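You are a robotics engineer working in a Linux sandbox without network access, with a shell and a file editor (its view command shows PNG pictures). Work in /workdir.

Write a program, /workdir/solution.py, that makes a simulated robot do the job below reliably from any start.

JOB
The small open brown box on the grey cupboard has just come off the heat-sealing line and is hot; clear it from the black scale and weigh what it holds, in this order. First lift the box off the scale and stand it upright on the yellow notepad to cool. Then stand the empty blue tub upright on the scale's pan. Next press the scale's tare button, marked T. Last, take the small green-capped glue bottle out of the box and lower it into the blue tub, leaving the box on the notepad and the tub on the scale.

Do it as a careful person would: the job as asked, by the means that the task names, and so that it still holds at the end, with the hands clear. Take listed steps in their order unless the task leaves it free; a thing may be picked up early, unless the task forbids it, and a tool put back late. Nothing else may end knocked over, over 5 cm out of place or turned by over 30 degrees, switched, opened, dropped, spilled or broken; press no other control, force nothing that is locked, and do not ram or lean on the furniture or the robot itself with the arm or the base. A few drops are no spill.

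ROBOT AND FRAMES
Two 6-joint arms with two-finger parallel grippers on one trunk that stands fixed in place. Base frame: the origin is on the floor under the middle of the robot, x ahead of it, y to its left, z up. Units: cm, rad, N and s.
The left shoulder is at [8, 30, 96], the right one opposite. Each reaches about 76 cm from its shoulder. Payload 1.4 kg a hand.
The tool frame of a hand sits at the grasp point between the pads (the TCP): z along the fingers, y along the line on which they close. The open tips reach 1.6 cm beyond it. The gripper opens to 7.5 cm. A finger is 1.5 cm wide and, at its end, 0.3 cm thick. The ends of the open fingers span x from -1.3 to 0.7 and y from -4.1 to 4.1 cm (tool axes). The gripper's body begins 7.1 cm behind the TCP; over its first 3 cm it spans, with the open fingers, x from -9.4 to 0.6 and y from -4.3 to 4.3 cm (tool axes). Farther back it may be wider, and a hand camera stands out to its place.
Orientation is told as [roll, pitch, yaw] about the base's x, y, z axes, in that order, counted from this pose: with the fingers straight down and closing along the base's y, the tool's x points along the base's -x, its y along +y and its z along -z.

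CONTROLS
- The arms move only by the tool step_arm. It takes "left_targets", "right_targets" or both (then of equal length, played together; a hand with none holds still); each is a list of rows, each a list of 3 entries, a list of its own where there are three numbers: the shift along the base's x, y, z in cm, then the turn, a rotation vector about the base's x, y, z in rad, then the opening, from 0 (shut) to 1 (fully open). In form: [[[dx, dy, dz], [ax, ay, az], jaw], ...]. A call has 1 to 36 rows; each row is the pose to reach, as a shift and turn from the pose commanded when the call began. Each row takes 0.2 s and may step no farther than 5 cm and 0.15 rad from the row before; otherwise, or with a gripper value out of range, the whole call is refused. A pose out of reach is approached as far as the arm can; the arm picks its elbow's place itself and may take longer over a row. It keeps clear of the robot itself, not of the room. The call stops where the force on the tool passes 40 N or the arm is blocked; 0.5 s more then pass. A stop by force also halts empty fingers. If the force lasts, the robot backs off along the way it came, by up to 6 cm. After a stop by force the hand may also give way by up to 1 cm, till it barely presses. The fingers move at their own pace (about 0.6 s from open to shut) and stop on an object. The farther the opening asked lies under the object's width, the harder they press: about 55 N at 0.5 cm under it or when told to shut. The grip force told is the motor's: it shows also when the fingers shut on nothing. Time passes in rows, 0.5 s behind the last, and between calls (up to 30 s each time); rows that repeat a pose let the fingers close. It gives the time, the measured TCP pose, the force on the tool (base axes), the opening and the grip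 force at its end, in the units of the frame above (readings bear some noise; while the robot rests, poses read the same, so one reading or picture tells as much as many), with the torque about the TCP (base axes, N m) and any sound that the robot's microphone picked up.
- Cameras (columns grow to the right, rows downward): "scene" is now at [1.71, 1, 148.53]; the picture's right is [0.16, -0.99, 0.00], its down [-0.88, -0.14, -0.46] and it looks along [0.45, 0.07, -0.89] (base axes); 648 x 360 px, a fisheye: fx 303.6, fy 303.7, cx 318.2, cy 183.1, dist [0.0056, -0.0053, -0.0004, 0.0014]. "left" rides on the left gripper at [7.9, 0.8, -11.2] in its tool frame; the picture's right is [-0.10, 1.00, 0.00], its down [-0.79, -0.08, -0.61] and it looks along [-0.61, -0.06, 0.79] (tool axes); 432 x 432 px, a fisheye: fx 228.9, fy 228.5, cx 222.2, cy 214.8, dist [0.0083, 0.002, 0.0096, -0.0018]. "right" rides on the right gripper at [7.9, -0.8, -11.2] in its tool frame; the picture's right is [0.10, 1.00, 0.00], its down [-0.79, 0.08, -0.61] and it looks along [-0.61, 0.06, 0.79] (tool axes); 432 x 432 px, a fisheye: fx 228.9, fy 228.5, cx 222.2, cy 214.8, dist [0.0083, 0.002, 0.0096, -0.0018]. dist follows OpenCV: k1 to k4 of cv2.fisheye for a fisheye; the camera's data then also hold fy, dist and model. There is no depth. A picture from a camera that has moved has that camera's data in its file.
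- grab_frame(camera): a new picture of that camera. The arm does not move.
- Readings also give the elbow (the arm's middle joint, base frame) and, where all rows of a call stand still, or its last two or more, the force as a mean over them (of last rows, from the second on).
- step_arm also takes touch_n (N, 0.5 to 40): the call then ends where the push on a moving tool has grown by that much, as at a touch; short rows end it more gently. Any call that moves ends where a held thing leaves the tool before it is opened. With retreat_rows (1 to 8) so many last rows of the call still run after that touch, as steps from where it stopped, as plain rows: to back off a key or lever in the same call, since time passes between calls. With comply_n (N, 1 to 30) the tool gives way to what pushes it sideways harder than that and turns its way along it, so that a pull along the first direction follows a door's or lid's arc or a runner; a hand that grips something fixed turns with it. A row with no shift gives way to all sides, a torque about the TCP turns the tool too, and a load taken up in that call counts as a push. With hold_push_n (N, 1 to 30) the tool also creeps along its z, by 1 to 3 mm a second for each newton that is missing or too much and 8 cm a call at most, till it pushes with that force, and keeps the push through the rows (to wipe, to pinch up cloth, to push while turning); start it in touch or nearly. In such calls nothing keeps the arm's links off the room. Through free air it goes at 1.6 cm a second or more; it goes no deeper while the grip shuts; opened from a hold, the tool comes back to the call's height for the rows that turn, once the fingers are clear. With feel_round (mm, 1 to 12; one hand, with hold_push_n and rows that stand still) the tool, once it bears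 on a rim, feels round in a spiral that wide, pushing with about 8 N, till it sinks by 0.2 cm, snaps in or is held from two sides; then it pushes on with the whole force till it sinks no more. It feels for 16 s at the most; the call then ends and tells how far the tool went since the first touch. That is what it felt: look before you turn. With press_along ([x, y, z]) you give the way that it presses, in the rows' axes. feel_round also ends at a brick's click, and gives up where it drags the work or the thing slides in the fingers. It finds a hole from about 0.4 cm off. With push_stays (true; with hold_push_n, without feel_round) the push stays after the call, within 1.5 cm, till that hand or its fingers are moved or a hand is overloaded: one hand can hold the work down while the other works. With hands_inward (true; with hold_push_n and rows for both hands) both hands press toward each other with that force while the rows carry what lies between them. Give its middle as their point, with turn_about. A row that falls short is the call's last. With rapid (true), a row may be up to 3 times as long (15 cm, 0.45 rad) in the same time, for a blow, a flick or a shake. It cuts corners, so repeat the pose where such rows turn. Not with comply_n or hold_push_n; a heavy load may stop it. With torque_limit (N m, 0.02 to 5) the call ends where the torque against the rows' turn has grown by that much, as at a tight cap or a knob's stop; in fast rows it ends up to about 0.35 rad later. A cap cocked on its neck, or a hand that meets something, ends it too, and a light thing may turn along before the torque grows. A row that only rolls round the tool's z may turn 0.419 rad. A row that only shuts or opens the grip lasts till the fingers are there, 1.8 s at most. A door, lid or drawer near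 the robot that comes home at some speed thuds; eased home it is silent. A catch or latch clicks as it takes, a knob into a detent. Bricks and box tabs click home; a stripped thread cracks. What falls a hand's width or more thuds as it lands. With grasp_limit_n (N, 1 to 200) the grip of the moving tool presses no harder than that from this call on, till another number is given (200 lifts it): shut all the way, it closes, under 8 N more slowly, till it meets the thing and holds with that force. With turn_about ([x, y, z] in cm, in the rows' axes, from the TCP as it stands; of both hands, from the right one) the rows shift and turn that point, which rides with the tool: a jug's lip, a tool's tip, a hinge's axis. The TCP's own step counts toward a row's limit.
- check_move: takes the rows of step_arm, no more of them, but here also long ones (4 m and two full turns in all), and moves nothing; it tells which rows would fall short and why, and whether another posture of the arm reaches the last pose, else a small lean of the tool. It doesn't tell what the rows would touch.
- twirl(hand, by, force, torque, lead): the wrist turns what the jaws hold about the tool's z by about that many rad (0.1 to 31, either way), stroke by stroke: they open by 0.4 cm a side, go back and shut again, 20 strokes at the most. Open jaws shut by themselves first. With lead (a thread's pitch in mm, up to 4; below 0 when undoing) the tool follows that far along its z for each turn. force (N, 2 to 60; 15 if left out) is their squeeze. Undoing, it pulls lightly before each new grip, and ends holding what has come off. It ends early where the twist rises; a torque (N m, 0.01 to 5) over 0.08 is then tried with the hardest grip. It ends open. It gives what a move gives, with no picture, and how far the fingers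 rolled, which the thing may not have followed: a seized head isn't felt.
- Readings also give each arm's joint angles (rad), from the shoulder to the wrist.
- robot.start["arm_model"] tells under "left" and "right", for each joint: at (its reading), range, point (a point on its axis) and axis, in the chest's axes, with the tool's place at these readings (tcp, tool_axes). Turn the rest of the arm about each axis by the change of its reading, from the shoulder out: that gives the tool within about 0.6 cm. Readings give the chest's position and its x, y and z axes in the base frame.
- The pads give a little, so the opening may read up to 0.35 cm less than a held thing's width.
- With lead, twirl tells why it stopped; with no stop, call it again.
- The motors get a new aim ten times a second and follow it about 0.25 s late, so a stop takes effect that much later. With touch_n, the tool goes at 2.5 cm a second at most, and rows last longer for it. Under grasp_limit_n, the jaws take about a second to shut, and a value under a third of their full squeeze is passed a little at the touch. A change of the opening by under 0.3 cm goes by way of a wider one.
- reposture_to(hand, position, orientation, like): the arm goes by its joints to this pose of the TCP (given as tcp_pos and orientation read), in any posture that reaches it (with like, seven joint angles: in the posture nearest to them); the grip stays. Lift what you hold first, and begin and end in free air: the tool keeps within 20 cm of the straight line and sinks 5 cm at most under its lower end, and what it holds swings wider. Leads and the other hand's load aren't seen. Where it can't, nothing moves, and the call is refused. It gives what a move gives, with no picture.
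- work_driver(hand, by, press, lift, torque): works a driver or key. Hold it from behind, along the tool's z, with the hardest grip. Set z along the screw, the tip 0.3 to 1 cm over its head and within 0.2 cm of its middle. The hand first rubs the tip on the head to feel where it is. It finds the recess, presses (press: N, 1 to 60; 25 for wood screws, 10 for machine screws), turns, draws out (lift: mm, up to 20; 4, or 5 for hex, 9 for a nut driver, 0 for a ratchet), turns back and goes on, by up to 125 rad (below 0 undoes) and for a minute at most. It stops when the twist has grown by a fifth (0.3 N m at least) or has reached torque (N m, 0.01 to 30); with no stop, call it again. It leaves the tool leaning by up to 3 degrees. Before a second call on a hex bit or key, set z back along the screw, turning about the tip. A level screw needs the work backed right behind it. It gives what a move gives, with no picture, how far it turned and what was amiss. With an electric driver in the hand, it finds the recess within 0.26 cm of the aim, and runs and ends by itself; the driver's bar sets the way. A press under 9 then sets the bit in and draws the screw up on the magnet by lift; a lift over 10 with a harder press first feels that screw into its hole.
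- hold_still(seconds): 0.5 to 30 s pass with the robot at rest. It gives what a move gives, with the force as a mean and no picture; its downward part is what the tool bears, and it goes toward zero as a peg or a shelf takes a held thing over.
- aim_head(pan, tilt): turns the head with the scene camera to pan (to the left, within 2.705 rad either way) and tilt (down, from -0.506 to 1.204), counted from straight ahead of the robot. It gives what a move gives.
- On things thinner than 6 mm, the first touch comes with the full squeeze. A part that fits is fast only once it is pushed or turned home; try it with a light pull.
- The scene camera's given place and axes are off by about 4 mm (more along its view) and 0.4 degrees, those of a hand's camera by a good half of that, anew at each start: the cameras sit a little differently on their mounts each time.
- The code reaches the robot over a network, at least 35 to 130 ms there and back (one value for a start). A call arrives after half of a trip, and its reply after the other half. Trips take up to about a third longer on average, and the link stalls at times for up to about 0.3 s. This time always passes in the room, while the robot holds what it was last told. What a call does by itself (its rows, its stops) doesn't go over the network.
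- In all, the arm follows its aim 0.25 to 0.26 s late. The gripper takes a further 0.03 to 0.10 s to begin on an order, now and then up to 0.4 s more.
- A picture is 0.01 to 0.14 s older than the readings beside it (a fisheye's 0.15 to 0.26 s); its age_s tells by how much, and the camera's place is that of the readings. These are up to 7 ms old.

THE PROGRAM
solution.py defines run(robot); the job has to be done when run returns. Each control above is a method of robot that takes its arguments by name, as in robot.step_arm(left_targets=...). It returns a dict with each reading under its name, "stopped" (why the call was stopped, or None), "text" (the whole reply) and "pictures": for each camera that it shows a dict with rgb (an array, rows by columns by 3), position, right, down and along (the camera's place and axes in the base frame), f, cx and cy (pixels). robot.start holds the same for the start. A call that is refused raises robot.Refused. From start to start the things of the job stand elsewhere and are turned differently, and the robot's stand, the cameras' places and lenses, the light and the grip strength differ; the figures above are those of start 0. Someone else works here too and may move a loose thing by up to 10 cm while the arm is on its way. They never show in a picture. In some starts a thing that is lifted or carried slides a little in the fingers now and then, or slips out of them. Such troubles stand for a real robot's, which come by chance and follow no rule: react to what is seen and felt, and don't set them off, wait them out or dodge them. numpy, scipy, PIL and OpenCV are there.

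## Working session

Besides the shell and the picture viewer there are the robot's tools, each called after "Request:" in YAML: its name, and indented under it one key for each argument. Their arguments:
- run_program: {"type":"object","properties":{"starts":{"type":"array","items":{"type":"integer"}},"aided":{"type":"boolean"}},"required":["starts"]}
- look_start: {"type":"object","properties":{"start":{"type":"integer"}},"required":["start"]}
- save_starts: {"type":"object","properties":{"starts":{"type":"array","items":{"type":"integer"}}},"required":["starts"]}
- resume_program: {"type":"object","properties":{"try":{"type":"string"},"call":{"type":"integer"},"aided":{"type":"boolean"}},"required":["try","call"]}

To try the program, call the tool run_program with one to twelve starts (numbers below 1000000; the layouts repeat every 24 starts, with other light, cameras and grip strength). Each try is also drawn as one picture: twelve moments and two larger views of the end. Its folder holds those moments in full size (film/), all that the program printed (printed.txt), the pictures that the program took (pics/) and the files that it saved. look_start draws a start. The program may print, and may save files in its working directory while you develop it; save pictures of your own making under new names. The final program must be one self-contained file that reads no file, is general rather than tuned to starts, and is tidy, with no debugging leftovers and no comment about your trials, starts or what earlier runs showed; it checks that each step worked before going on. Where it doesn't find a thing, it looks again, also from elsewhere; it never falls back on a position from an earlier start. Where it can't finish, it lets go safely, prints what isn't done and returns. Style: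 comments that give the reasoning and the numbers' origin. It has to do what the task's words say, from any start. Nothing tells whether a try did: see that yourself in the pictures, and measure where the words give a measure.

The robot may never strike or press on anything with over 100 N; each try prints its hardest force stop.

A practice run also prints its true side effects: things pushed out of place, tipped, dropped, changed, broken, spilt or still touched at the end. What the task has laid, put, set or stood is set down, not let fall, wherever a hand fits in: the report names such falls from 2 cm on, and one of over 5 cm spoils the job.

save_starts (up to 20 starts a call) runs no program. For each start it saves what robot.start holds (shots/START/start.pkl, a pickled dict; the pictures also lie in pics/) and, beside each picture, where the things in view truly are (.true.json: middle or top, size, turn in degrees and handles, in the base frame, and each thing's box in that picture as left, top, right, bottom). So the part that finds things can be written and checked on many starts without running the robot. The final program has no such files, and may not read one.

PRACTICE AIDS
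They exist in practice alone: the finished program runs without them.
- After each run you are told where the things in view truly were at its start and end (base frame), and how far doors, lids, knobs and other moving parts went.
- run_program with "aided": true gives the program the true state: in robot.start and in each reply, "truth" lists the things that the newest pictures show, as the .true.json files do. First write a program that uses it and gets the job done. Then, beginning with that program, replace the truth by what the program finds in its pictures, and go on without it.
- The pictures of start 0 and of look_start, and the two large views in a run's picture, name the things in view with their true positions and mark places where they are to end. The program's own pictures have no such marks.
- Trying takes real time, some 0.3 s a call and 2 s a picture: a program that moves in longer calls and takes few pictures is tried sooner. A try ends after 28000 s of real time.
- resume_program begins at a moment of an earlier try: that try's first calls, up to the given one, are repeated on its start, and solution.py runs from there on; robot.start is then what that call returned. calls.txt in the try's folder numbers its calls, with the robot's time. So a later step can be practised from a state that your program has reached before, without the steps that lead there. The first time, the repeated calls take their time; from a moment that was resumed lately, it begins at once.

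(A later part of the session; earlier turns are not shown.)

```bash
cd /workdir; cat src/a_geom.py src/b_things.py src/c_vision.py
```

```text
import itertools
from collections import namedtuple

import cv2
import numpy as np
from scipy.spatial import ConvexHull
from scipy.spatial.transform import Rotation

rad = np.radians
UP = np.array([0.0, 0.0, 1.0])


# ------------------------------------------------------------------ geometry

def pose(place=(0, 0, 0), axes=np.eye(3)):
    """4 x 4 pose(s) from place(s) and rotation matrices."""
    place, axes = np.asarray(place, float), np.asarray(axes, float)
    out = np.zeros(np.broadcast_shapes(place.shape[:-1], axes.shape[:-2]) + (4, 4))
    out[..., :3, :3], out[..., :3, 3], out[..., 3, 3] = axes, place, 1.0
    return out


def turn(vector):
    vector = np.asarray(vector, float)
    return Rotation.from_rotvec(vector.reshape(-1, 3)).as_matrix().reshape(vector.shape + (3,))


def turn_of(axes):
    return Rotation.from_matrix(axes).as_rotvec()


def standing(x, y, z, yaw=0.0):
    """Pose(s) of an upright thing."""
    x, y, z, yaw = np.broadcast_arrays(x, y, z, yaw)
    return pose(np.stack([x, y, z], -1), turn(yaw[..., None] * UP))


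def put(at, points):
    """Points of a thing's own frame as they lie with the thing at the pose(s)."""
    return points @ np.swapaxes(at[..., :3, :3], -1, -2) + at[..., None, :3, 3]


def shifted(at, by):
    out = at.copy()
    out[..., :3, 3] += by
    return out


def nudged(at, change):
    """The pose shifted by change[:3] and turned about its own origin by change[3:]."""
    return pose(at[:3, 3] + change[:3], turn(change[3:]) @ at[:3, :3])


def change_between(old, new):
    return np.r_[new[:3, 3] - old[:3, 3], turn_of(new[:3, :3] @ old[:3, :3].T)]


def yaw_of(at):
    return np.arctan2(at[..., 1, 0], at[..., 0, 0])


def lean_of(at):
    return np.arccos(np.clip(at[2, 2], -1, 1))


def unit(v):
    return v / np.maximum(np.linalg.norm(v, axis=-1, keepdims=True), 1e-9)


inv, norm = np.linalg.inv, np.linalg.norm


def ring(length, width, corner, z, middle=(0, 0)):
    """Outline of a level rectangle with rounded corners."""
    points = []
    for quarter, (sx, sy) in enumerate([(1, 1), (-1, 1), (-1, -1), (1, -1)]):
        for a in (quarter + np.linspace(0, 1, 6 if corner else 1)) * np.pi / 2:
            points.append([middle[0] + sx * (length / 2 - corner) + corner * np.cos(a),
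                           middle[1] + sy * (width / 2 - corner) + corner * np.sin(a), z])
    return np.unique(np.round(points, 6), axis=0)


def disc(diameter, z, middle=(0, 0)):
    return ring(diameter, diameter, diameter / 2, z, middle)


def block(x, y, z):
    return np.array([[a, b, c] for a in x for b in y for c in z], float)


class Solid:
    """The convex hull of some points: for outlines, hiding and clearances."""

    def __init__(self, *points):
        hull = ConvexHull(np.vstack(points))
        self.corners = hull.points[hull.vertices]
        self.faces = hull.equations
        self.planes = np.unique(np.round(self.faces, 5), axis=0)
        edges = [(i, j, np.delete(hull.simplices[i], k))
                 for i, near in enumerate(hull.neighbors) for k, j in enumerate(near) if i < j]
        self.sides = np.array([e[:2] for e in edges])
        self.ends = hull.points[np.array([e[2] for e in edges])]

    def gap(self, points):
        """Distance from the solid (a little short off its edges), negative inside."""
        return (points @ self.planes[:, :3].T + self.planes[:, 3]).max(-1)

    def crossings(self, eye, points, margin=0.0):
        """For the lines from the eye to the points: at what share each enters and leaves each plane."""
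        start = self.planes[:, :3] @ eye + self.planes[:, 3] - margin
        rate = (points - eye) @ self.planes[:, :3].T
        cut = -start / np.where(np.abs(rate) < 1e-9, 1e-9, rate)
        return np.where(rate < 0, cut, 0), np.where(rate >= 0, cut, 1)

    def hides(self, eye, points, margin):
        """Which lines of sight from the eye to the points cross the solid grown by margin."""
        enter, leave = self.crossings(eye, points, margin)
        return (enter.max(1) < np.minimum(leave.min(1), 1)) & (self.gap(eye) > margin)

    def normals_seen(self, eye, points):
        return self.planes[self.crossings(eye, points)[0].argmax(1), :3]

    def outline(self, eye, step):
        """Points of the silhouette, step rad apart as the eye sees them, and their outward ways."""
        facing = self.faces[:, :3] @ eye + self.faces[:, 3] > 0
        a, b = np.swapaxes(self.ends[facing[self.sides[:, 0]] != facing[self.sides[:, 1]]], 0, 1)
        if not len(a):
            return np.zeros((0, 3)), np.zeros((0, 3))
        out = unit(np.cross(a - eye, b - eye))
        out *= np.sign(((a - self.corners.mean(0)) * out).sum(1))[:, None]
        arcs = norm(unit(a - eye) - unit(b - eye), axis=1)
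        marks = np.arange(step / 2, arcs.sum(), step)
        edge = np.searchsorted(np.cumsum(arcs), marks)
        share = ((np.cumsum(arcs)[edge] - marks) / arcs[edge])[:, None]
        return a[edge] * share + b[edge] * (1 - share), out[edge]


# ------------------------------------------------------------------ the things
# Shapes in cm, measured on the things themselves. Each frame sits in the middle of the
# thing's foot, with x along its long side.

TABLE = 82.0                                # the cupboard's top above the floor
# Open containers: rim (length, width), foot, height, corner radius, wall and floor thickness.
Container = namedtuple("Container", "rim foot height corner wall floor pinch")
BOX = Container(np.array([13.0, 8.2]), np.array([13.0, 8.2]), 12.2, 0.0, 0.3, 0.3, 2.9)
TUB = Container(np.array([12.9, 7.7]), np.array([11.25, 6.42]), 8.8, 1.0, 0.5, 0.4, 3.8)
CONTAINERS = {"box": BOX, "tub": TUB}
PAD_SIZE = (29.7, 21.0, 0.8)
SCALE_SIZE = (22.0, 17.0, 1.8)              # x leads from the display to the pan
PAN_MIDDLE, PAN_SIZE = 1.8, (14.0, 14.6)
BUTTON = np.array([-8.6, -5.5, 2.1])        # top of the T key
DISPLAY = np.array([-8.7, 0.0, 1.9])
DISPLAY_SIZE = (2.5, 6.05)
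BOTTLE_HEIGHT, BOTTLE_WIDTH, SHOULDER, CAP_HEIGHT, CAP_WIDTH = 11.0, 3.2, 7.0, 2.2, 2.7

SHAPES = {
    "box": Solid(ring(*BOX.foot, 0, 0), ring(*BOX.rim, 0, BOX.height)),
    "tub": Solid(ring(10.35, 5.5, 0.3, 0), ring(*TUB.foot + 0.1, 0.8, 0.5),
                 ring(*TUB.rim, TUB.corner, TUB.height)),
    "pad": Solid(ring(*PAD_SIZE[:2], 0, 0), ring(*PAD_SIZE[:2], 0, PAD_SIZE[2])),
    "scale": Solid(ring(*SCALE_SIZE[:2], 2.0, 1.4), ring(*SCALE_SIZE[:2], 2.0, SCALE_SIZE[2])),
    "display": Solid(*(ring(*DISPLAY_SIZE, 0, DISPLAY[2] - d, DISPLAY) for d in (0, 0.02))),
    "bottle": Solid(disc(BOTTLE_WIDTH, 0), disc(BOTTLE_WIDTH, BOTTLE_HEIGHT - CAP_HEIGHT - 0.6),
                    disc(CAP_WIDTH, BOTTLE_HEIGHT)),
    "cap": Solid(disc(CAP_WIDTH, BOTTLE_HEIGHT - CAP_HEIGHT), disc(CAP_WIDTH, BOTTLE_HEIGHT)),
    "flask": Solid(disc(BOTTLE_WIDTH - 0.6, 0), disc(BOTTLE_WIDTH, 0.3), disc(BOTTLE_WIDTH, SHOULDER + 0.1)),
}
PARTS = {"scale": ("scale", "display"), "pad": ("pad",), "box": ("box",), "tub": ("tub",), "bottle": ("cap", "flask")}


def walls_of(c):
    rims = [block([-l / 2, l / 2], [-w / 2, w / 2], [z]) for (l, w), z in ((c.foot, 0), (c.rim, c.height))]
    return [Solid(*(rim[[a, b]] * shrink for rim in rims for shrink in (1, [0.96, 0.96, 1])))
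            for a, b in ((0, 1), (1, 3), (3, 2), (2, 0))]


TIPS = {"left tip": 1, "right tip": -1}
SHAPES.update({name: Solid(np.vstack([block([0.7], [0, 0.24], [1.42]), block([-0.5], [0, 0.24], [1.5]),
                                      block([0.7, -3.15], [0, 0.89], [-2])]) * [1, side, 1]) for name, side in TIPS.items()})
SCREENS = {name: walls_of(CONTAINERS[name]) if name in CONTAINERS else [solid] for name, solid in SHAPES.items()}


def outside(points, size, corner=0.0):
    """Level distance of points from a rounded rectangle about the origin, negative inside."""
    over = np.abs(points[..., :2]) - (np.asarray(size) / 2 - corner)
    return norm(np.maximum(over, 0), axis=-1) + np.minimum(over.max(-1), 0) - corner


def gap_to(name, points):
    """Distance of points, given in a thing's frame, from the thing; containers are hollow."""
    z = points[..., 2]
    if name in CONTAINERS:
        c = CONTAINERS[name]
        size = c.foot + (c.rim - c.foot) * np.clip(z / c.height, 0, 1)[..., None]
        aside = outside(points, size, c.corner)
        aside = np.where(z < c.floor - 0.2, aside, np.abs(aside + c.wall / 2) - c.wall / 2)
        above = np.maximum(z - c.height, -z)
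    elif name == "bottle":
        width = np.where(z > BOTTLE_HEIGHT - CAP_HEIGHT, CAP_WIDTH, BOTTLE_WIDTH)
        aside, above = norm(points[..., :2], axis=-1) - width / 2, np.maximum(z - BOTTLE_HEIGHT, -z)
    else:
        size = PAD_SIZE if name == "pad" else SCALE_SIZE
        aside, above = outside(points, size[:2]), z - size[2]
    return np.hypot(np.maximum(aside, 0), np.maximum(above, 0)) + np.minimum(np.maximum(aside, above), 0)


def along_edges(corners, edges, step):
    return np.vstack([np.linspace(corners[a], corners[b], int(norm(corners[a] - corners[b]) / step) + 2)
                      for a, b in edges])


def skin(name):
    """Points all over a thing that can be carried, to test where it fits."""
    if name == "bottle":
        return np.vstack([disc(BOTTLE_WIDTH, z)[::2] for z in np.arange(0, BOTTLE_HEIGHT + 0.1, 1.0)])
    c = CONTAINERS[name]
    loops = [block([-l / 2, l / 2], [-w / 2, w / 2], [z])
             for z in np.linspace(0, c.height, 5) for l, w in [c.foot + (c.rim - c.foot) * z / c.height]]
    return np.vstack([along_edges(loop, [(0, 1), (1, 3), (3, 2), (2, 0)], 1.5) for loop in loops])


SKINS = {name: skin(name) for name in ("box", "tub", "bottle")}
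FEET = {name: points[points[:, 2] == 0] for name, points in SKINS.items()}


# ------------------------------------------------------------------ seeing

class Body:
    """A pose that pictures may correct, counted from a parent body if it has one.

    spread tells how far it may be off. A tail leads from the point that it turns about to its frame.
    """

    def __init__(self, at, spread=(0,) * 6, parent=None, tail=np.eye(4)):
        self.at, self.prior, self.parent, self.tail = at, at, parent, tail
        self.spread = np.array(spread, float)

    def world(self):
        return (self.parent.world() @ self.at if self.parent else self.at) @ self.tail


class View:
    """One fisheye picture, split into the things' colours."""

    def __init__(self, picture, body):
        self.picture, self.body = picture, body
        self.rgb = picture["rgb"].astype(np.float32)
        self.height, self.width = self.rgb.shape[:2]

    def pixels(self, points):
        at = self.body.world()
        local = (points - at[:3, 3]) @ at[:3, :3]
        off = np.maximum(np.hypot(local[..., 0], local[..., 1]), 1e-9)
        angle = np.arctan2(off, local[..., 2])
        scale = angle * self.stretch(np.minimum(angle, 1.3)) / off
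        p = self.picture
        return np.stack([p["cx"] + p["f"] * scale * local[..., 0],
                         p["cy"] + p["fy"] * scale * local[..., 1]], -1)

    def stretch(self, angle):
        return 1 + sum(k * angle ** (2 * i + 2) for i, k in enumerate(self.picture["dist"]))

    def rays(self, pixels):
        p = self.picture
        flat = (np.asarray(pixels, float) - [p["cx"], p["cy"]]) / [p["f"], p["fy"]]
        size = norm(flat, axis=-1, keepdims=True)
        angle = size / self.stretch(size / self.stretch(size))
        local = np.concatenate([unit(flat) * np.sin(angle), np.cos(angle)], -1)
        return local @ self.body.world()[:3, :3].T

    def eye(self):
        return self.body.world()[:3, 3]

    def on_level(self, pixels, z):
        """Where the pixels' rays meet the height z."""
        rays = self.rays(pixels)
        return self.eye() + rays * (z - self.eye()[2]) / np.minimum(rays[..., 2:], -1e-3)

    def shows(self, pixels, border=3):
        """Inside the frame and the lens's circle, which ends about 1.08 rad off the axis."""
        p = self.picture
        inside = (pixels >= border).all(-1) & (pixels < np.array([self.width, self.height]) - border).all(-1)
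        return inside & (norm(pixels - [p["cx"], p["cy"]], axis=-1) < 1.04 * p["f"] - border)

    @staticmethod
    def sample(image, pixels):
        maps = pixels.astype(np.float32)
        return cv2.remap(image, maps if maps.ndim == 3 else maps[None], None, cv2.INTER_LINEAR)[
            slice(None) if maps.ndim == 3 else 0]

    def split_colours(self, grey):
        """Colours are told as multiples of the cupboard's grey, which takes out light and cast."""
        spots = self.pixels(block(np.arange(54, 88, 1.0), np.arange(-35, 50, 1.0), [TABLE]))
        seen = self.sample(self.rgb, spots)[self.shows(spots)]
        seen = seen[(seen.min(1) > 0.62 * seen.max(1)) & (seen.min(1) > 45) & (seen[:, 2] > 0.85 * seen[:, 0])]
        self.grey = np.median(seen, 0) if len(seen) > 60 else grey
        r, g, b = np.moveaxis(cv2.GaussianBlur(self.rgb, (0, 0), 0.6) / self.grey, -1, 0)
        yellow = (b < 0.8 * g) & (g > 0.85 * r) & (g < 1.15 * r) & (r > 0.45)
        red = (g < 0.5 * r) & (b < 0.55 * r) & (r > 0.12) & (b > 0.7 * g)
        # The notepad's paper and its red binding blend to a brown seam, which is closed.
        pad = cv2.morphologyEx((yellow & (r > 0.8) | red).astype(np.uint8), cv2.MORPH_CLOSE, np.ones((5, 5))) > 0
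        brown = (b < 0.66 * r - 0.01) & (g < 0.9 * r) & (g > 0.5 * r) & (b < 0.85 * g) & ~pad
        masks = {
            "box": brown,
            "tub": (b > 1.6 * g + 0.04) & (b > 1.6 * r + 0.04),
            "pad": pad | yellow,                    # in the shade, paper and card look alike
            "cap": (g > 1.4 * r + 0.03) & (g > 1.02 * b),
            "flask": g > 1.06 * b + 0.02,           # brown glass and a cream label with a green band
            "scale": (np.maximum(np.maximum(r, g), b) < 0.62) & (b > 0.55 * r) & (b < 1.6 * g + 0.04),
            "display": cv2.morphologyEx(((g > 0.55) & (g > 0.97 * b)).astype(np.uint8), cv2.MORPH_CLOSE, np.ones((3, 3))),
        }
        self.masks = {name: mask.astype(np.float32) for name, mask in masks.items()}
        solid = cv2.erode(self.masks["box"] + self.masks["tub"], np.ones((4, 4)))
        self.masks["cover"] = cv2.dilate(solid, np.ones((8, 8)))


def outline_in(view, name, body, screens, margin):
    """The unhidden outline: points of the body's frame, their pixels and outward ways there."""
    at, eye = body.world(), view.eye()
    solid, own_eye, pixel = SHAPES[name], put(inv(at), eye[None])[0], 1 / view.picture["f"]
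    points, out = solid.outline(own_eye, 2.5 * pixel)
    if not len(points):
        return points, points[:, :2], points[:, :2]
    world = put(at, points)
    pixels = view.pixels(world)
    ways = unit(view.pixels(world + 0.02 * out @ at[:3, :3].T) - pixels)
    keep = view.shows(pixels)
    if name == "scale":                     # its near edges melt into the shadow under the plate
        keep &= out[:, 2] > -0.1
    if name in ("scale", "pad"):            # a container may stand on them before it is found
        keep &= view.sample(view.masks["cover"], pixels) == 0
    if name == "flask":                     # its shape is cut off at the shoulder
        keep &= points[:, 2] < SHOULDER
    if name in TIPS:                        # a fingertip's shape is cut off toward the hand
        keep &= points[:, 2] > -1.5
    else:
        # A face seen at under 14 degrees (the glossy scale: 21) mirrors the room and loses its colour.
        sight = points - own_eye
        normals = solid.normals_seen(own_eye, points - 1.5 * pixel * norm(sight, axis=1)[:, None] * out)
        opening = (normals[:, 2] > 0.9) & (name in CONTAINERS)
        keep &= opening | (-(normals * unit(sight)).sum(1) > (0.36 if name == "scale" else 0.24))
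    for other, screen, vague in screens:
        if screen is not body and keep.any():
            # The flask has no outline before box or notepad either, which are as warm in colour.
            depth = 5 if name == "flask" and other in SCREENS["box"] + SCREENS["pad"] else 1
            local = put(inv(screen.world()), np.vstack([eye, eye + depth * (world[keep] - eye)]))
            keep[keep] = ~other.hides(local[0], local[1:], margin + vague * (view.body.parent is None))
    return points[keep], pixels[keep], ways[keep]


def find_edges(view, name, pixels, ways, reach):
    """How far along each way the thing's colour ends (px), and whether it does within reach."""
    steps = np.arange(-reach - 5, reach + 5.01, 0.5)
    line = pixels[:, None] + ways[:, None] * steps[None, :, None]
    total = np.cumsum(view.sample(view.masks[name], line), 1)
    drop = (2 * total[:, 9:-10] - total[:, 3:-16] - total[:, 15:-4]) / 6
    drop *= view.shows(line[:, 9:-10], 2)
    best = 9 + np.argmax(drop - 0.3 * np.abs(steps[9:-10]) / reach, 1)
    rows = np.arange(len(pixels))[:, None]
    found = drop[rows[:, 0], best - 9] > 0.55
    # The colour mask is blurred; the edge itself lies where the colour changes fastest.
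    colours = view.sample(view.rgb, line)[rows, best[:, None] + np.arange(-6, 8)]
    contrast = colours[:, :3].mean(1) - colours[:, -3:].mean(1)
    slope = np.maximum(-np.diff((colours * contrast[:, None]).sum(2), axis=1), 0)[:, 2:-2] ** 2 + 1e-6
    return steps[best] + 0.25 + (slope * np.arange(-2, 2.1, 0.5)).sum(1) / slope.sum(1), found


def fit(sights, bodies, screens, reaches):
    """Moves the bodies, within their spreads, until the outlines lie on the pictures' edges.

    sights lists (view, shape name, body). Returns for each sight the number of outline points in
    view and the share of them that lie on an edge.
    """
    free = [(body, k) for body in bodies for k in range(6) if body.spread[k]]
    spreads = np.array([body.spread[k] for body, k in free])
    for reach in reaches:
        matches, scores = [], []
        for view, name, body in sights:
            points, pixels, ways = outline_in(view, name, body, screens, 0.15 + 0.03 * reach)
            if len(points) < 4:
                scores.append((0, 0.0))
                continue
            offsets, found = find_edges(view, name, pixels, ways, reach)
            scores.append((len(points), np.mean(found & (np.abs(offsets) < 1.5))))
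            matches.append((view, body, points[found], (pixels + ways * offsets[:, None])[found], ways[found]))

        def misses():
            return np.concatenate([np.zeros(0)] + [
                ((view.pixels(put(body.world(), points)) - edges) * ways).sum(1)
                for view, body, points, edges, ways in matches])

        for _ in range(2):
            now, slopes = misses(), []
            for body, k in free:
                kept, body.at = body.at, nudged(body.at, 1e-4 * np.eye(6)[k])
                slopes.append((misses() - now) / 1e-4)
                body.at = kept
            slopes = np.array(slopes).T * spreads
            # Neighbouring points share their errors, so each counts as if 1.5 px uncertain.
            weights = 1 / (1 + (now / (0.3 * reach)) ** 2) ** 2 / 1.5 ** 2
            strayed = np.array([change_between(body.prior, body.at)[k] for body, k in free]) / spreads
            steps = spreads * np.linalg.solve(slopes.T @ (slopes * weights[:, None]) + np.eye(len(free)),
                                              -slopes.T @ (weights * now) - strayed)
            for body in bodies:
                change = np.zeros(6)
                change[[k for b, k in free if b is body]] = [s for s, (b, k) in zip(steps, free) if b is body]
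                body.at = nudged(body.at, change)
    return scores
```

```bash
cd /workdir; cat src/d_arm.py src/f_eyes.py
```

```text
# ------------------------------------------------------------------ the arms
# Lengths from robot.start["arm_model"]: the arm swings about x = 6, y = +-30, and its shoulder lies
# 2 cm farther out at z = 96. The wrist's three axes: pitch, 7.4 cm on a sideways bend, and roll.

UPPER_ARM, FOREARM, FOREARM_SET = 26.4, 25.22, 0.24
WRIST_DROP, WRIST_IN_TOOL = 7.4, np.array([-4.4, 0.0, -16.63])
SPAN_PLANNED, SPAN_MOST = 51.0, 51.35       # shoulder to wrist; the straight arm has 51.6
FULL_GAP = 7.5
STRAIGHT_DOWN = np.diag([-1.0, 1.0, -1.0])
ZEROS_OFF = rad([0.7, 2.5, 3, 3, 1.6, 2])   # how far the joints' zeros may be off
LOOK_OFF = np.array([0.5] * 3 + [0.009] * 3)    # and a hand's pose as a picture shows it
Posture = namedtuple("Posture", "span joint fold flex bend roll")

# A finger is a wedge with a straight lower edge (tool x = 0.7), here with its inner face at y = 0.
FINGER = np.vstack([block([0.7, -0.7], [0, 0.3], [1.5]), block([0.7, -7.0], [0, 2.4], [-5.4]),
                    block([0.7, -9.4], [0, 2.4], [-7.1])])
FINGERTIP = np.array([0.5, 0, 1.55])       # lowest point of the shut fingers when they lean
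FINGER_POINTS = along_edges(FINGER, [(0, 2)] + [(k, k + 4) for k in range(8)], 0.4)
PALM = block([0.7, -9.4], [-5, 5], [-7.1, -10])
MOTOR = block([-1.2, -7.6], [-3.2, 3.2], [-10, -20])
CAMERA = block([5.8, 8.8], [-2, 2], [-10, -13])
BODY_POINTS = np.vstack([along_edges(part, [(a, a ^ bit) for a in range(8) for bit in (1, 2, 4) if a & bit], 1.5)
                         for part in (PALM, MOTOR, CAMERA)] + [np.linspace([-2, 0, -11.5], [6, 0, -11.5], 8)])
HAND_SOLIDS = [Solid(PALM), Solid(MOTOR), Solid(block([-2, 9], [-1.5, 1.5], [-10, -13]))]
FINGER_SOLIDS = {side: Solid(FINGER * [1, side, 1]) for side in (1, -1)}


def hand_points(gap):
    finger = FINGER_POINTS + [0, gap / 2, 0]
    return np.vstack([finger, finger * [1, -1, 1], BODY_POINTS])


def leaning(pitch, yaw):
    """Tool axes with level jaws, the fingers raised by pitch from straight down toward yaw."""
    pitch, yaw = np.broadcast_arrays(pitch, yaw)
    return turn(yaw[..., None] * UP) @ turn(pitch[..., None] * [0, -1.0, 0]) @ STRAIGHT_DOWN


def between(a, b, share):
    return nudged(a, share * change_between(a, b))


def dense(path, step=1.0):
    """The poses on the straight ways through path, at most step cm or step / 15 rad apart."""
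    out = [path[0]]
    for a, b in zip(path, path[1:]):
        change = change_between(a, b)
        count = int(max(norm(change[:3]), 15 * norm(change[3:])) / step) + 1
        out += [between(a, b, (k + 1) / count) for k in range(count)]
    return np.array(out)


class Arm:
    """One arm. Poses are true ones: the motors' reading times the error that the cameras found.

    Most of that error acts as if the joints' zeros were off. Learned as such, it is also known
    for postures that no picture has shown yet.
    """

    def __init__(self, name):
        self.name, self.side = name, 1 if name == "left" else -1
        self.axle = np.array([6.0, 30.0 * self.side, 96.0])
        self.read, self.aimed, self.elbow = np.eye(4), np.eye(4), np.zeros(3)
        self.gap, self.jaw, self.sag = FULL_GAP, FULL_GAP, np.zeros(3)
        self.error, self.rest, self.mount = np.eye(4), np.eye(4), np.eye(4)
        self.zeros, self.evidence = np.zeros(6), np.c_[np.diag(1 / ZEROS_OFF), np.zeros(6)]

    def note(self, reply):
        axes = Rotation.from_euler("xyz", reply[self.name + "_orientation"]).as_matrix()
        self.read = pose(reply[self.name + "_tcp_pos"], axes @ STRAIGHT_DOWN)
        self.gap = reply[self.name + "_finger_gap"]
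        self.elbow = np.array(reply[self.name + "_elbow"])
        self.error = self.error_at(self.at())

    def at(self):
        return self.read @ self.error

    def known(self):
        return len(self.evidence) > 6

    def twists(self, tool):
        """How the tool shifts and turns with each of the six joints."""
        posture, read = self.posture(tool), tool @ inv(self.error)
        out = unit((posture.joint - self.axle) * [1, 1, 0])
        across, shoulder = np.cross(UP, out), self.axle + 2 * out
        elbow = shoulder + UPPER_ARM * turn(-across * posture.fold / 2) @ unit(posture.joint - shoulder)
        wrist, along = put(read, WRIST_IN_TOOL[None])[0], read[:3, 2]
        axes = np.array([UP, across, across, across, unit(np.cross(across, along)), along])
        points = np.array([self.axle, shoulder, elbow, posture.joint, wrist, wrist])
        return np.c_[np.cross(axes, read[:3, 3] - points), axes].T

    def error_at(self, tool):
        return inv(tool) @ nudged(tool, self.twists(tool) @ self.zeros) @ self.rest

    def reading_for(self, tool):
        return tool @ inv(self.error_at(tool))

    def turn_toward(self, tool):
        """The turn of the aim that gives the tool these axes, although its load makes it sag."""
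        return change_between(self.aimed, self.reading_for(tool))[3:] - tool[:3, :3] @ self.sag

    def correct(self, true, sure):
        """Takes over where a picture shows the tool; a sure picture also tells about the zeros."""
        if sure:
            rows = np.c_[self.twists(true), change_between(self.read, true)] / LOOK_OFF[:, None]
            self.evidence = np.vstack([self.evidence, rows])
            self.zeros = np.linalg.lstsq(self.evidence[:, :6], self.evidence[:, 6], rcond=None)[0]
        self.error, self.rest = inv(self.read) @ true, np.eye(4)
        self.rest = inv(self.error_at(true)) @ self.error

    def lag(self):
        """How far the tool is from its aim, as a shift and a turn."""
        return change_between(self.aimed, self.read)

    def posture(self, tools):
        """For tool poses: the span, the first wrist joint's place, and the last four joints' angles."""
        tools = tools @ inv(self.error)
        x, z = tools[..., :3, 0], tools[..., :3, 2]
        wrist = tools[..., :3, 3] + tools[..., :3, :3] @ WRIST_IN_TOOL
        level = (wrist - self.axle) * [1, 1, 0]
        out = unit(level)
        pitch = np.arctan2((z * out).sum(-1), -z[..., 2])
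        bend = np.arcsin(np.clip(np.cross(out, z)[..., 2], -1, 1))
        sin, cos = np.sin(pitch)[..., None], np.cos(pitch)[..., None]
        unrolled = -cos * out - sin * UP
        roll = np.arctan2((np.cross(unrolled, x) * z).sum(-1), (unrolled * x).sum(-1))
        joint = wrist - WRIST_DROP * (sin * out - cos * UP)
        far, high = norm(level, axis=-1) - 2 - WRIST_DROP * sin[..., 0], joint[..., 2] - 96
        span = np.hypot(far, high)
        fold = 2 * np.arccos(np.minimum(span / (UPPER_ARM + FOREARM), 1))     # the links are about equal
        forearm = np.arctan2(high, far) - fold / 2
        return Posture(span, joint, fold, np.pi / 2 - pitch + forearm - FOREARM_SET, bend, roll)

    def strain(self, tools, longest=SPAN_PLANNED):
        """A price for tool poses: it grows as the arm straightens, and is endless out of reach."""
        span, _, _, flex, bend, roll = self.posture(tools)
        # The wrist's joints end at 1.54, 1.54 and 2.06 rad.
        fine = (span < longest) & (span > 14) & (np.abs(flex) < 1.45) & (np.abs(bend) < 1.25) & (np.abs(roll) < 1.95)
        price = 0.15 * np.maximum(span - 47, 0) ** 2 + 12 * np.maximum(span - 50.4, 0) + 0.4 * bend ** 2
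        return np.where(fine, price, np.inf)

    def screens(self, hand):
        """The parts of this arm that can hide things, with the hand at the given body."""
        joint = self.posture(self.at()).joint
        wrist = put(self.at(), WRIST_IN_TOOL[None])[0]
        stout, still = block(*[[-3.8, 3.8]] * 3), Body(np.eye(4))
        links = [([8, 30 * self.side, 96], self.elbow), (self.elbow, joint), (joint, wrist)]
        return ([(Solid(stout + a, stout + b), still, 1.5) for a, b in links]
                + [(solid, hand, 1.5) for solid in HAND_SOLIDS]
                + [(solid, Body(pose([0, side * self.gap / 2, 0]), parent=hand), 0.5)
                   for side, solid in FINGER_SOLIDS.items()])


# ------------------------------------------------------------------ finding the things

THINGS = ("scale", "pad", "box", "tub", "bottle")
HAND_UNKNOWN = np.array([1.5] * 3 + [0.08] * 3)     # the motors' readings are off by up to 2 cm and 5 degrees
HAND_KNOWN = np.array([0.5] * 3 + [0.015] * 3)      # and that error changes by so much with the posture
IN_HAND = [0.2] * 3 + [0.02, 0.035, 0.02]  # a pinched thing swings most easily about the line of the jaws


def levels_under(world, points):
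    """Height of the cupboard, notepad or scale under each point."""
    z = np.full(points.shape[:-1], TABLE)
    for name, size in (("pad", PAD_SIZE), ("scale", SCALE_SIZE)):
        if name in world:
            z[outside(put(inv(world[name]), points), size[:2]) < 0] = TABLE + size[2]
    return z


def at_rest(world, name, at):
    """A body for a thing that nobody holds: it stands flat on what is under its middle.

    Only where a higher edge props up one side of a container does the picture have to tell its lean.
    """
    if name in ("pad", "scale"):
        return Body(standing(*at[:2, 3], TABLE, yaw_of(at)), [1, 1, 0, 0, 0, 0.1])
    level = levels_under(world, at[None, :3, 3])[0]
    if name == "bottle":
        # A round thing has no yaw; its frame is laid along its container, away from the robot.
        holder, yaw = holder_of(world, at), 0.0
        if holder:
            level = world[holder][2, 3] + CONTAINERS[holder].floor
            yaw = (yaw_of(world[holder]) + np.pi / 2) % np.pi - np.pi / 2
        return Body(standing(*at[:2, 3], level, yaw), [0.5, 0.5, 0.05, 0, 0, 0])
    step = levels_under(world, put(at, 0.9 * FEET[name])).max() - level
    lean = 0.003 + 0.06 * step
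    return Body(standing(*at[:2, 3], level + step / 2, yaw_of(at)), [1, 1, 0.05, lean, lean, 0.1])


def probes_of(name):
    """Points just inside a thing's outline, which must all show its colour."""
    if name in ("pad", "scale"):
        length, width, height = PAD_SIZE if name == "pad" else SCALE_SIZE
        return block(np.linspace(-1, 1, 7) * (length / 2 - 1), np.linspace(-1, 1, 5) * (width / 2 - 1), [height])
    if name == "bottle":
        return np.vstack([disc(CAP_WIDTH - 1, BOTTLE_HEIGHT - down)[::3] for down in (0.1, 0.8)])
    c = CONTAINERS[name]
    return np.vstack([block(np.linspace(-1, 1, 5) * (size[0] / 2 - 0.8), [0.6 - size[1] / 2, size[1] / 2 - 0.6], [z])
                      for size, z in ((c.foot, 0.8), (c.foot, c.height / 2), (c.rim, c.height - 0.5))])


def likely_places(views, world, name, arm_screens):
    """The places all over the cupboard's top that suit a thing's colour best."""
    step = 1.0 if name == "bottle" else 2.0
    spots = block(np.arange(44, 94, step), np.arange(-48, 66, step), [0])
    yaws = np.zeros(1) if name == "bottle" else rad(np.arange(-90, 90, 15))
    z = levels_under({} if name in ("pad", "scale") else world, spots)
    places = standing(spots[:, :1], spots[:, 1:2], z[:, None], yaws).reshape(-1, 4, 4)
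    points, scores = put(places, probes_of(name)), 0
    for view in views:
        # What lies behind an arm or a container speaks neither for nor against a place.
        evidence = np.maximum(view.masks["box"], view.masks["tub"]) * (name != "bottle") - 1
        evidence[view.masks[PARTS[name][0]] > 0] = 1
        for solid, body, _ in arm_screens:
            corners = view.pixels(put(body.world(), solid.corners))
            if view.body.parent is None or body.parent is view.body.parent:
                cv2.fillConvexPoly(evidence, cv2.convexHull(corners.astype(np.int32)), 0)
        pixels = view.pixels(points)
        scores = scores + (view.sample(evidence, pixels) * view.shows(pixels)).mean(1)
    found = []
    while len(found) < 5 and scores.max() > 0.1:
        best = places[np.argmax(scores)]
        found.append(best)
        scores[(norm(places[:, :2, 3] - best[:2, 3], axis=1) < 2.1)
               & (np.abs(np.sin(yaw_of(places) - yaw_of(best))) < 0.3)] = 0
    return found


class Scene:
    """The pictures of one moment, and the poses of hands and things that explain them."""

    def __init__(self, arms, world, pictures, grey, held):
        self.hands = {arm.name: Body(arm.at(), (HAND_KNOWN if arm.known() else HAND_UNKNOWN) * (arm.name in pictures))
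                      for arm in arms}
        self.arm_screens = [screen for arm in arms for screen in arm.screens(self.hands[arm.name])]
        self.views = []
        for camera, p in pictures.items():
            at = camera_pose(p)
            arm = next((arm for arm in arms if arm.name == camera), None)
            self.views.append(View(p, Body(arm.mount @ inv(arm.read) @ at, parent=self.hands[camera]) if arm else Body(at)))
            self.views[-1].split_colours(grey.get(camera, grey.get("scene")))
            grey[camera] = self.views[-1].grey
        self.bodies = {name: at_rest(world, name, at) for name, at in world.items()}
        if len(pictures) > 1:
            # Where a hand's picture disagrees, it is mostly the hand that is off, not the things.
            for body in self.bodies.values():
                body.spread *= [0.15, 0.15, 1, 1, 1, 0.15]
        self.carried = []
        if held:
            self.carried = [held.name]
            self.bodies[held.name] = Body(np.eye(4), IN_HAND, self.hands[held.arm.name], inv(held.grip))
            if holder_of(world, world["bottle"]) == held.name:
                self.carried.append("bottle")
                inside = inv(world[held.name]) @ world["bottle"]
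                self.bodies["bottle"] = Body(inside, [0.5, 0.5, 0, 0, 0, 0], self.bodies[held.name])

    def world(self):
        return {name: body.world() for name, body in self.bodies.items()}

    def screens(self):
        """Containers hide with their walls only, so that the cap shows through the opening."""
        return self.arm_screens + [(solid, body, 0) for name, body in self.bodies.items() for solid in SCREENS[name]]

    def adjust(self, names, reaches=(12, 9, 6, 4, 3, 3), hands=True):
        """Fits these things; tells for each in how many points it should show, and the share that does."""
        if not names:
            return {}
        wanted = [(name, k, part) for name in names for k in range(len(self.views)) for part in PARTS[name]]
        sights = [(self.views[k], part, self.bodies[name]) for name, k, part in wanted]
        free = [self.bodies[name] for name in names] + list(self.hands.values()) * hands
        for body in free:
            body.at = body.prior
        counts = {name: np.zeros((len(self.views), 2)) for name in names}
        for (name, k, _), (count, share) in zip(wanted, fit(sights, free, self.screens(), reaches)):
            counts[name][k] += count, count * share
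        return {name: np.c_[c[:, 0], c[:, 1] / np.maximum(c[:, 0], 1)] for name, c in counts.items()}

    def search(self, name, share):
        """Looks for a thing all over the top. A place counts if more than this share of its outline shows."""
        world, kept, most = self.world(), self.bodies.get(name), 0
        views = self.views[:1] if name == "scale" else self.views
        for place in ([kept.prior] if kept else []) + likely_places(views, world, name, self.arm_screens):
            for reaches in ((12, 9, 6, 4), (9, 6, 4), (6, 4, 3)):
                self.bodies[name] = at_rest(world, name, place)
                score = self.adjust([name], reaches, hands=False)[name][:len(views)]
                place = self.bodies[name].at
            if seen(score) and surplus(score, share) > most:
                kept, most = self.bodies[name], surplus(score, share)
        self.bodies.pop(name, None)
        if kept:
            self.bodies[name] = kept
        return most > 0

    def restart(self, body, starts, names, least):
        """Fits a body from each of these starts, and goes on from the best if its surplus is over least."""
        best = body.prior
        for body.prior in starts:
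            self.adjust(names, (25, 20, 16, 12, 9, 6, 4, 3), hands=body in self.hands.values())
            body.prior = body.at
            scores = self.adjust(names, (4, 3), hands=body in self.hands.values())
            total = sum(surplus(score, 0.6) for score in scores.values())
            if total > least:
                best, least = body.at, total
        body.prior = best

    def explain(self):
        """Fits everything and searches what is not where it was. Returns the things seen and missed."""
        for name in THINGS:
            if name not in self.bodies:
                self.search(name, 0.65)
        if "bottle" not in self.bodies and "box" in self.bodies:        # the task says that it is in there
            self.bodies["bottle"] = at_rest(self.world(), "bottle", self.bodies["box"].at)
        for hand in self.hands.values():
            if hand.spread[0] > HAND_KNOWN[0]:
                leans = itertools.product((0, 0.06, -0.06), repeat=2)
                self.restart(hand, [hand.prior @ pose(axes=turn([0, *lean])) for lean in leans], list(self.bodies), 0)
        scores = self.adjust(list(self.bodies))
        for name in self.carried[:1]:
            # It may have sunk in the fingers or swung about the pinch. Only a much better fit counts,
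            # since a sliver of outline suits almost any pose.
            if surplus(scores[name], 0.7) < 0:
                body, slides = self.bodies[name], itertools.product((0, 0.15, -0.15, 0.3, -0.3, 0.5, -0.5), (0, 0.7))
                starts = [pose(-sunk * body.tail[:3, 2], turn([0, swing, 0])) for swing, sunk in slides]
                self.restart(body, starts, [name], max(surplus(scores[name], 0.6), 0) + 15)
                scores = self.adjust(list(self.bodies))
        # From low down the glossy scale mirrors the window, so only the head's view can speak against it.
        against = {name: scores[name][:1 if name == "scale" else 2] for name in THINGS
                   if name in scores and name not in self.carried}
        doubted, missed = [name for name in against if surplus(against[name], 0.7) < -3], set()
        if doubted:
            self.adjust([name for name in scores if name not in doubted])
            for name in doubted:
                before = self.bodies[name].at = self.bodies[name].prior
                if self.search(name, 0.82 if len(self.views) > 1 else 0.7):
                    self.take_along(name, before)
                elif amiss(against[name]):
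                    missed.add(name)
            scores.update(self.adjust([name for name in scores if name not in missed]))
        self.scores = scores
        return {name for name in scores if seen(scores[name])} - missed, missed

    def take_along(self, name, before):
        """A container that was moved has most likely taken its content along."""
        world, now = self.world(), self.bodies[name].at
        if "bottle" in world and "bottle" not in self.carried and holder_of({name: before}, world["bottle"]):
            self.bodies["bottle"] = at_rest(world, "bottle", now @ inv(before) @ world["bottle"])


def surplus(score, share):
    """How many more points of an outline lie on an edge than this share of those in view.

    score holds, for each view, the outline's points in view and the share that lie on an edge.
    """
    return score[:, 0] @ (score[:, 1] - share)


def seen(score):
    plain = (score[:, 0] >= 16) & (score[:, 1] > 0.85)
    return plain.any() or (score[:, 0].sum() >= 8 and surplus(score, 0.6) > 0)


def amiss(score):
    return score[:, 0].sum() >= 12 and surplus(score, 0.33) < 0 and not seen(score)


def camera_pose(picture):
    return pose(picture["position"], np.array([picture["right"], picture["down"], picture["along"]]).T)


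def mount_of(arm, picture):
    """A hand's camera sits about 2 mm off its given place; the fingertips in its picture tell how."""
    view = View(picture, Body(inv(arm.read) @ camera_pose(picture), [0.25] * 3 + [0.004] * 3))
    light, view.masks, sights = cv2.GaussianBlur(view.rgb.mean(2), (0, 0), 0.7), {}, []
    for name, side in TIPS.items():
        column, row = view.pixels(np.array([0, side * arm.gap / 2, 1.0])).astype(int)
        around = light[row - 15:row + 15, column - 15:column + 15]
        view.masks[name] = (light < np.percentile(around, [8, 70]).mean()).astype(np.float32)
        sights.append((view, name, Body(pose([0, side * arm.gap / 2, 0]))))
    scores = fit(sights, [view.body], [], (9, 6, 4, 3, 3))
    return view.body.at @ inv(view.body.prior) if min(share for _, share in scores) > 0.7 else None


def lettering_width(view, scale):
    """How wide the text on the scale's display is, or None if the display is not in plain view."""
    y, x = np.meshgrid(np.arange(-4.3, 4.3, 0.05), np.arange(-2.2, 2.2, 0.05))
    pixels = view.pixels(put(scale, DISPLAY + np.stack([x, y, 0 * x], -1)))
    patch = view.sample(view.rgb[..., 1], pixels).astype(np.uint8)
    lit = cv2.threshold(patch, 0, 1, cv2.THRESH_OTSU)[1]
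    blobs = cv2.findContours(lit, cv2.RETR_EXTERNAL, cv2.CHAIN_APPROX_SIMPLE)[0]
    panel = cv2.convexHull(max(blobs, key=cv2.contourArea)) if blobs else np.zeros((1, 1, 2), np.int32)
    if not 0.85 < cv2.contourArea(panel) * 0.05 ** 2 / np.prod(DISPLAY_SIZE) < 1.2:
        return None
    inner = cv2.erode(cv2.fillConvexPoly(0 * lit, panel, 1), np.ones((9, 9)))
    ink = y[0, (inner > lit).sum(0) > 3]
    return np.ptp(ink) if len(ink) else None
```

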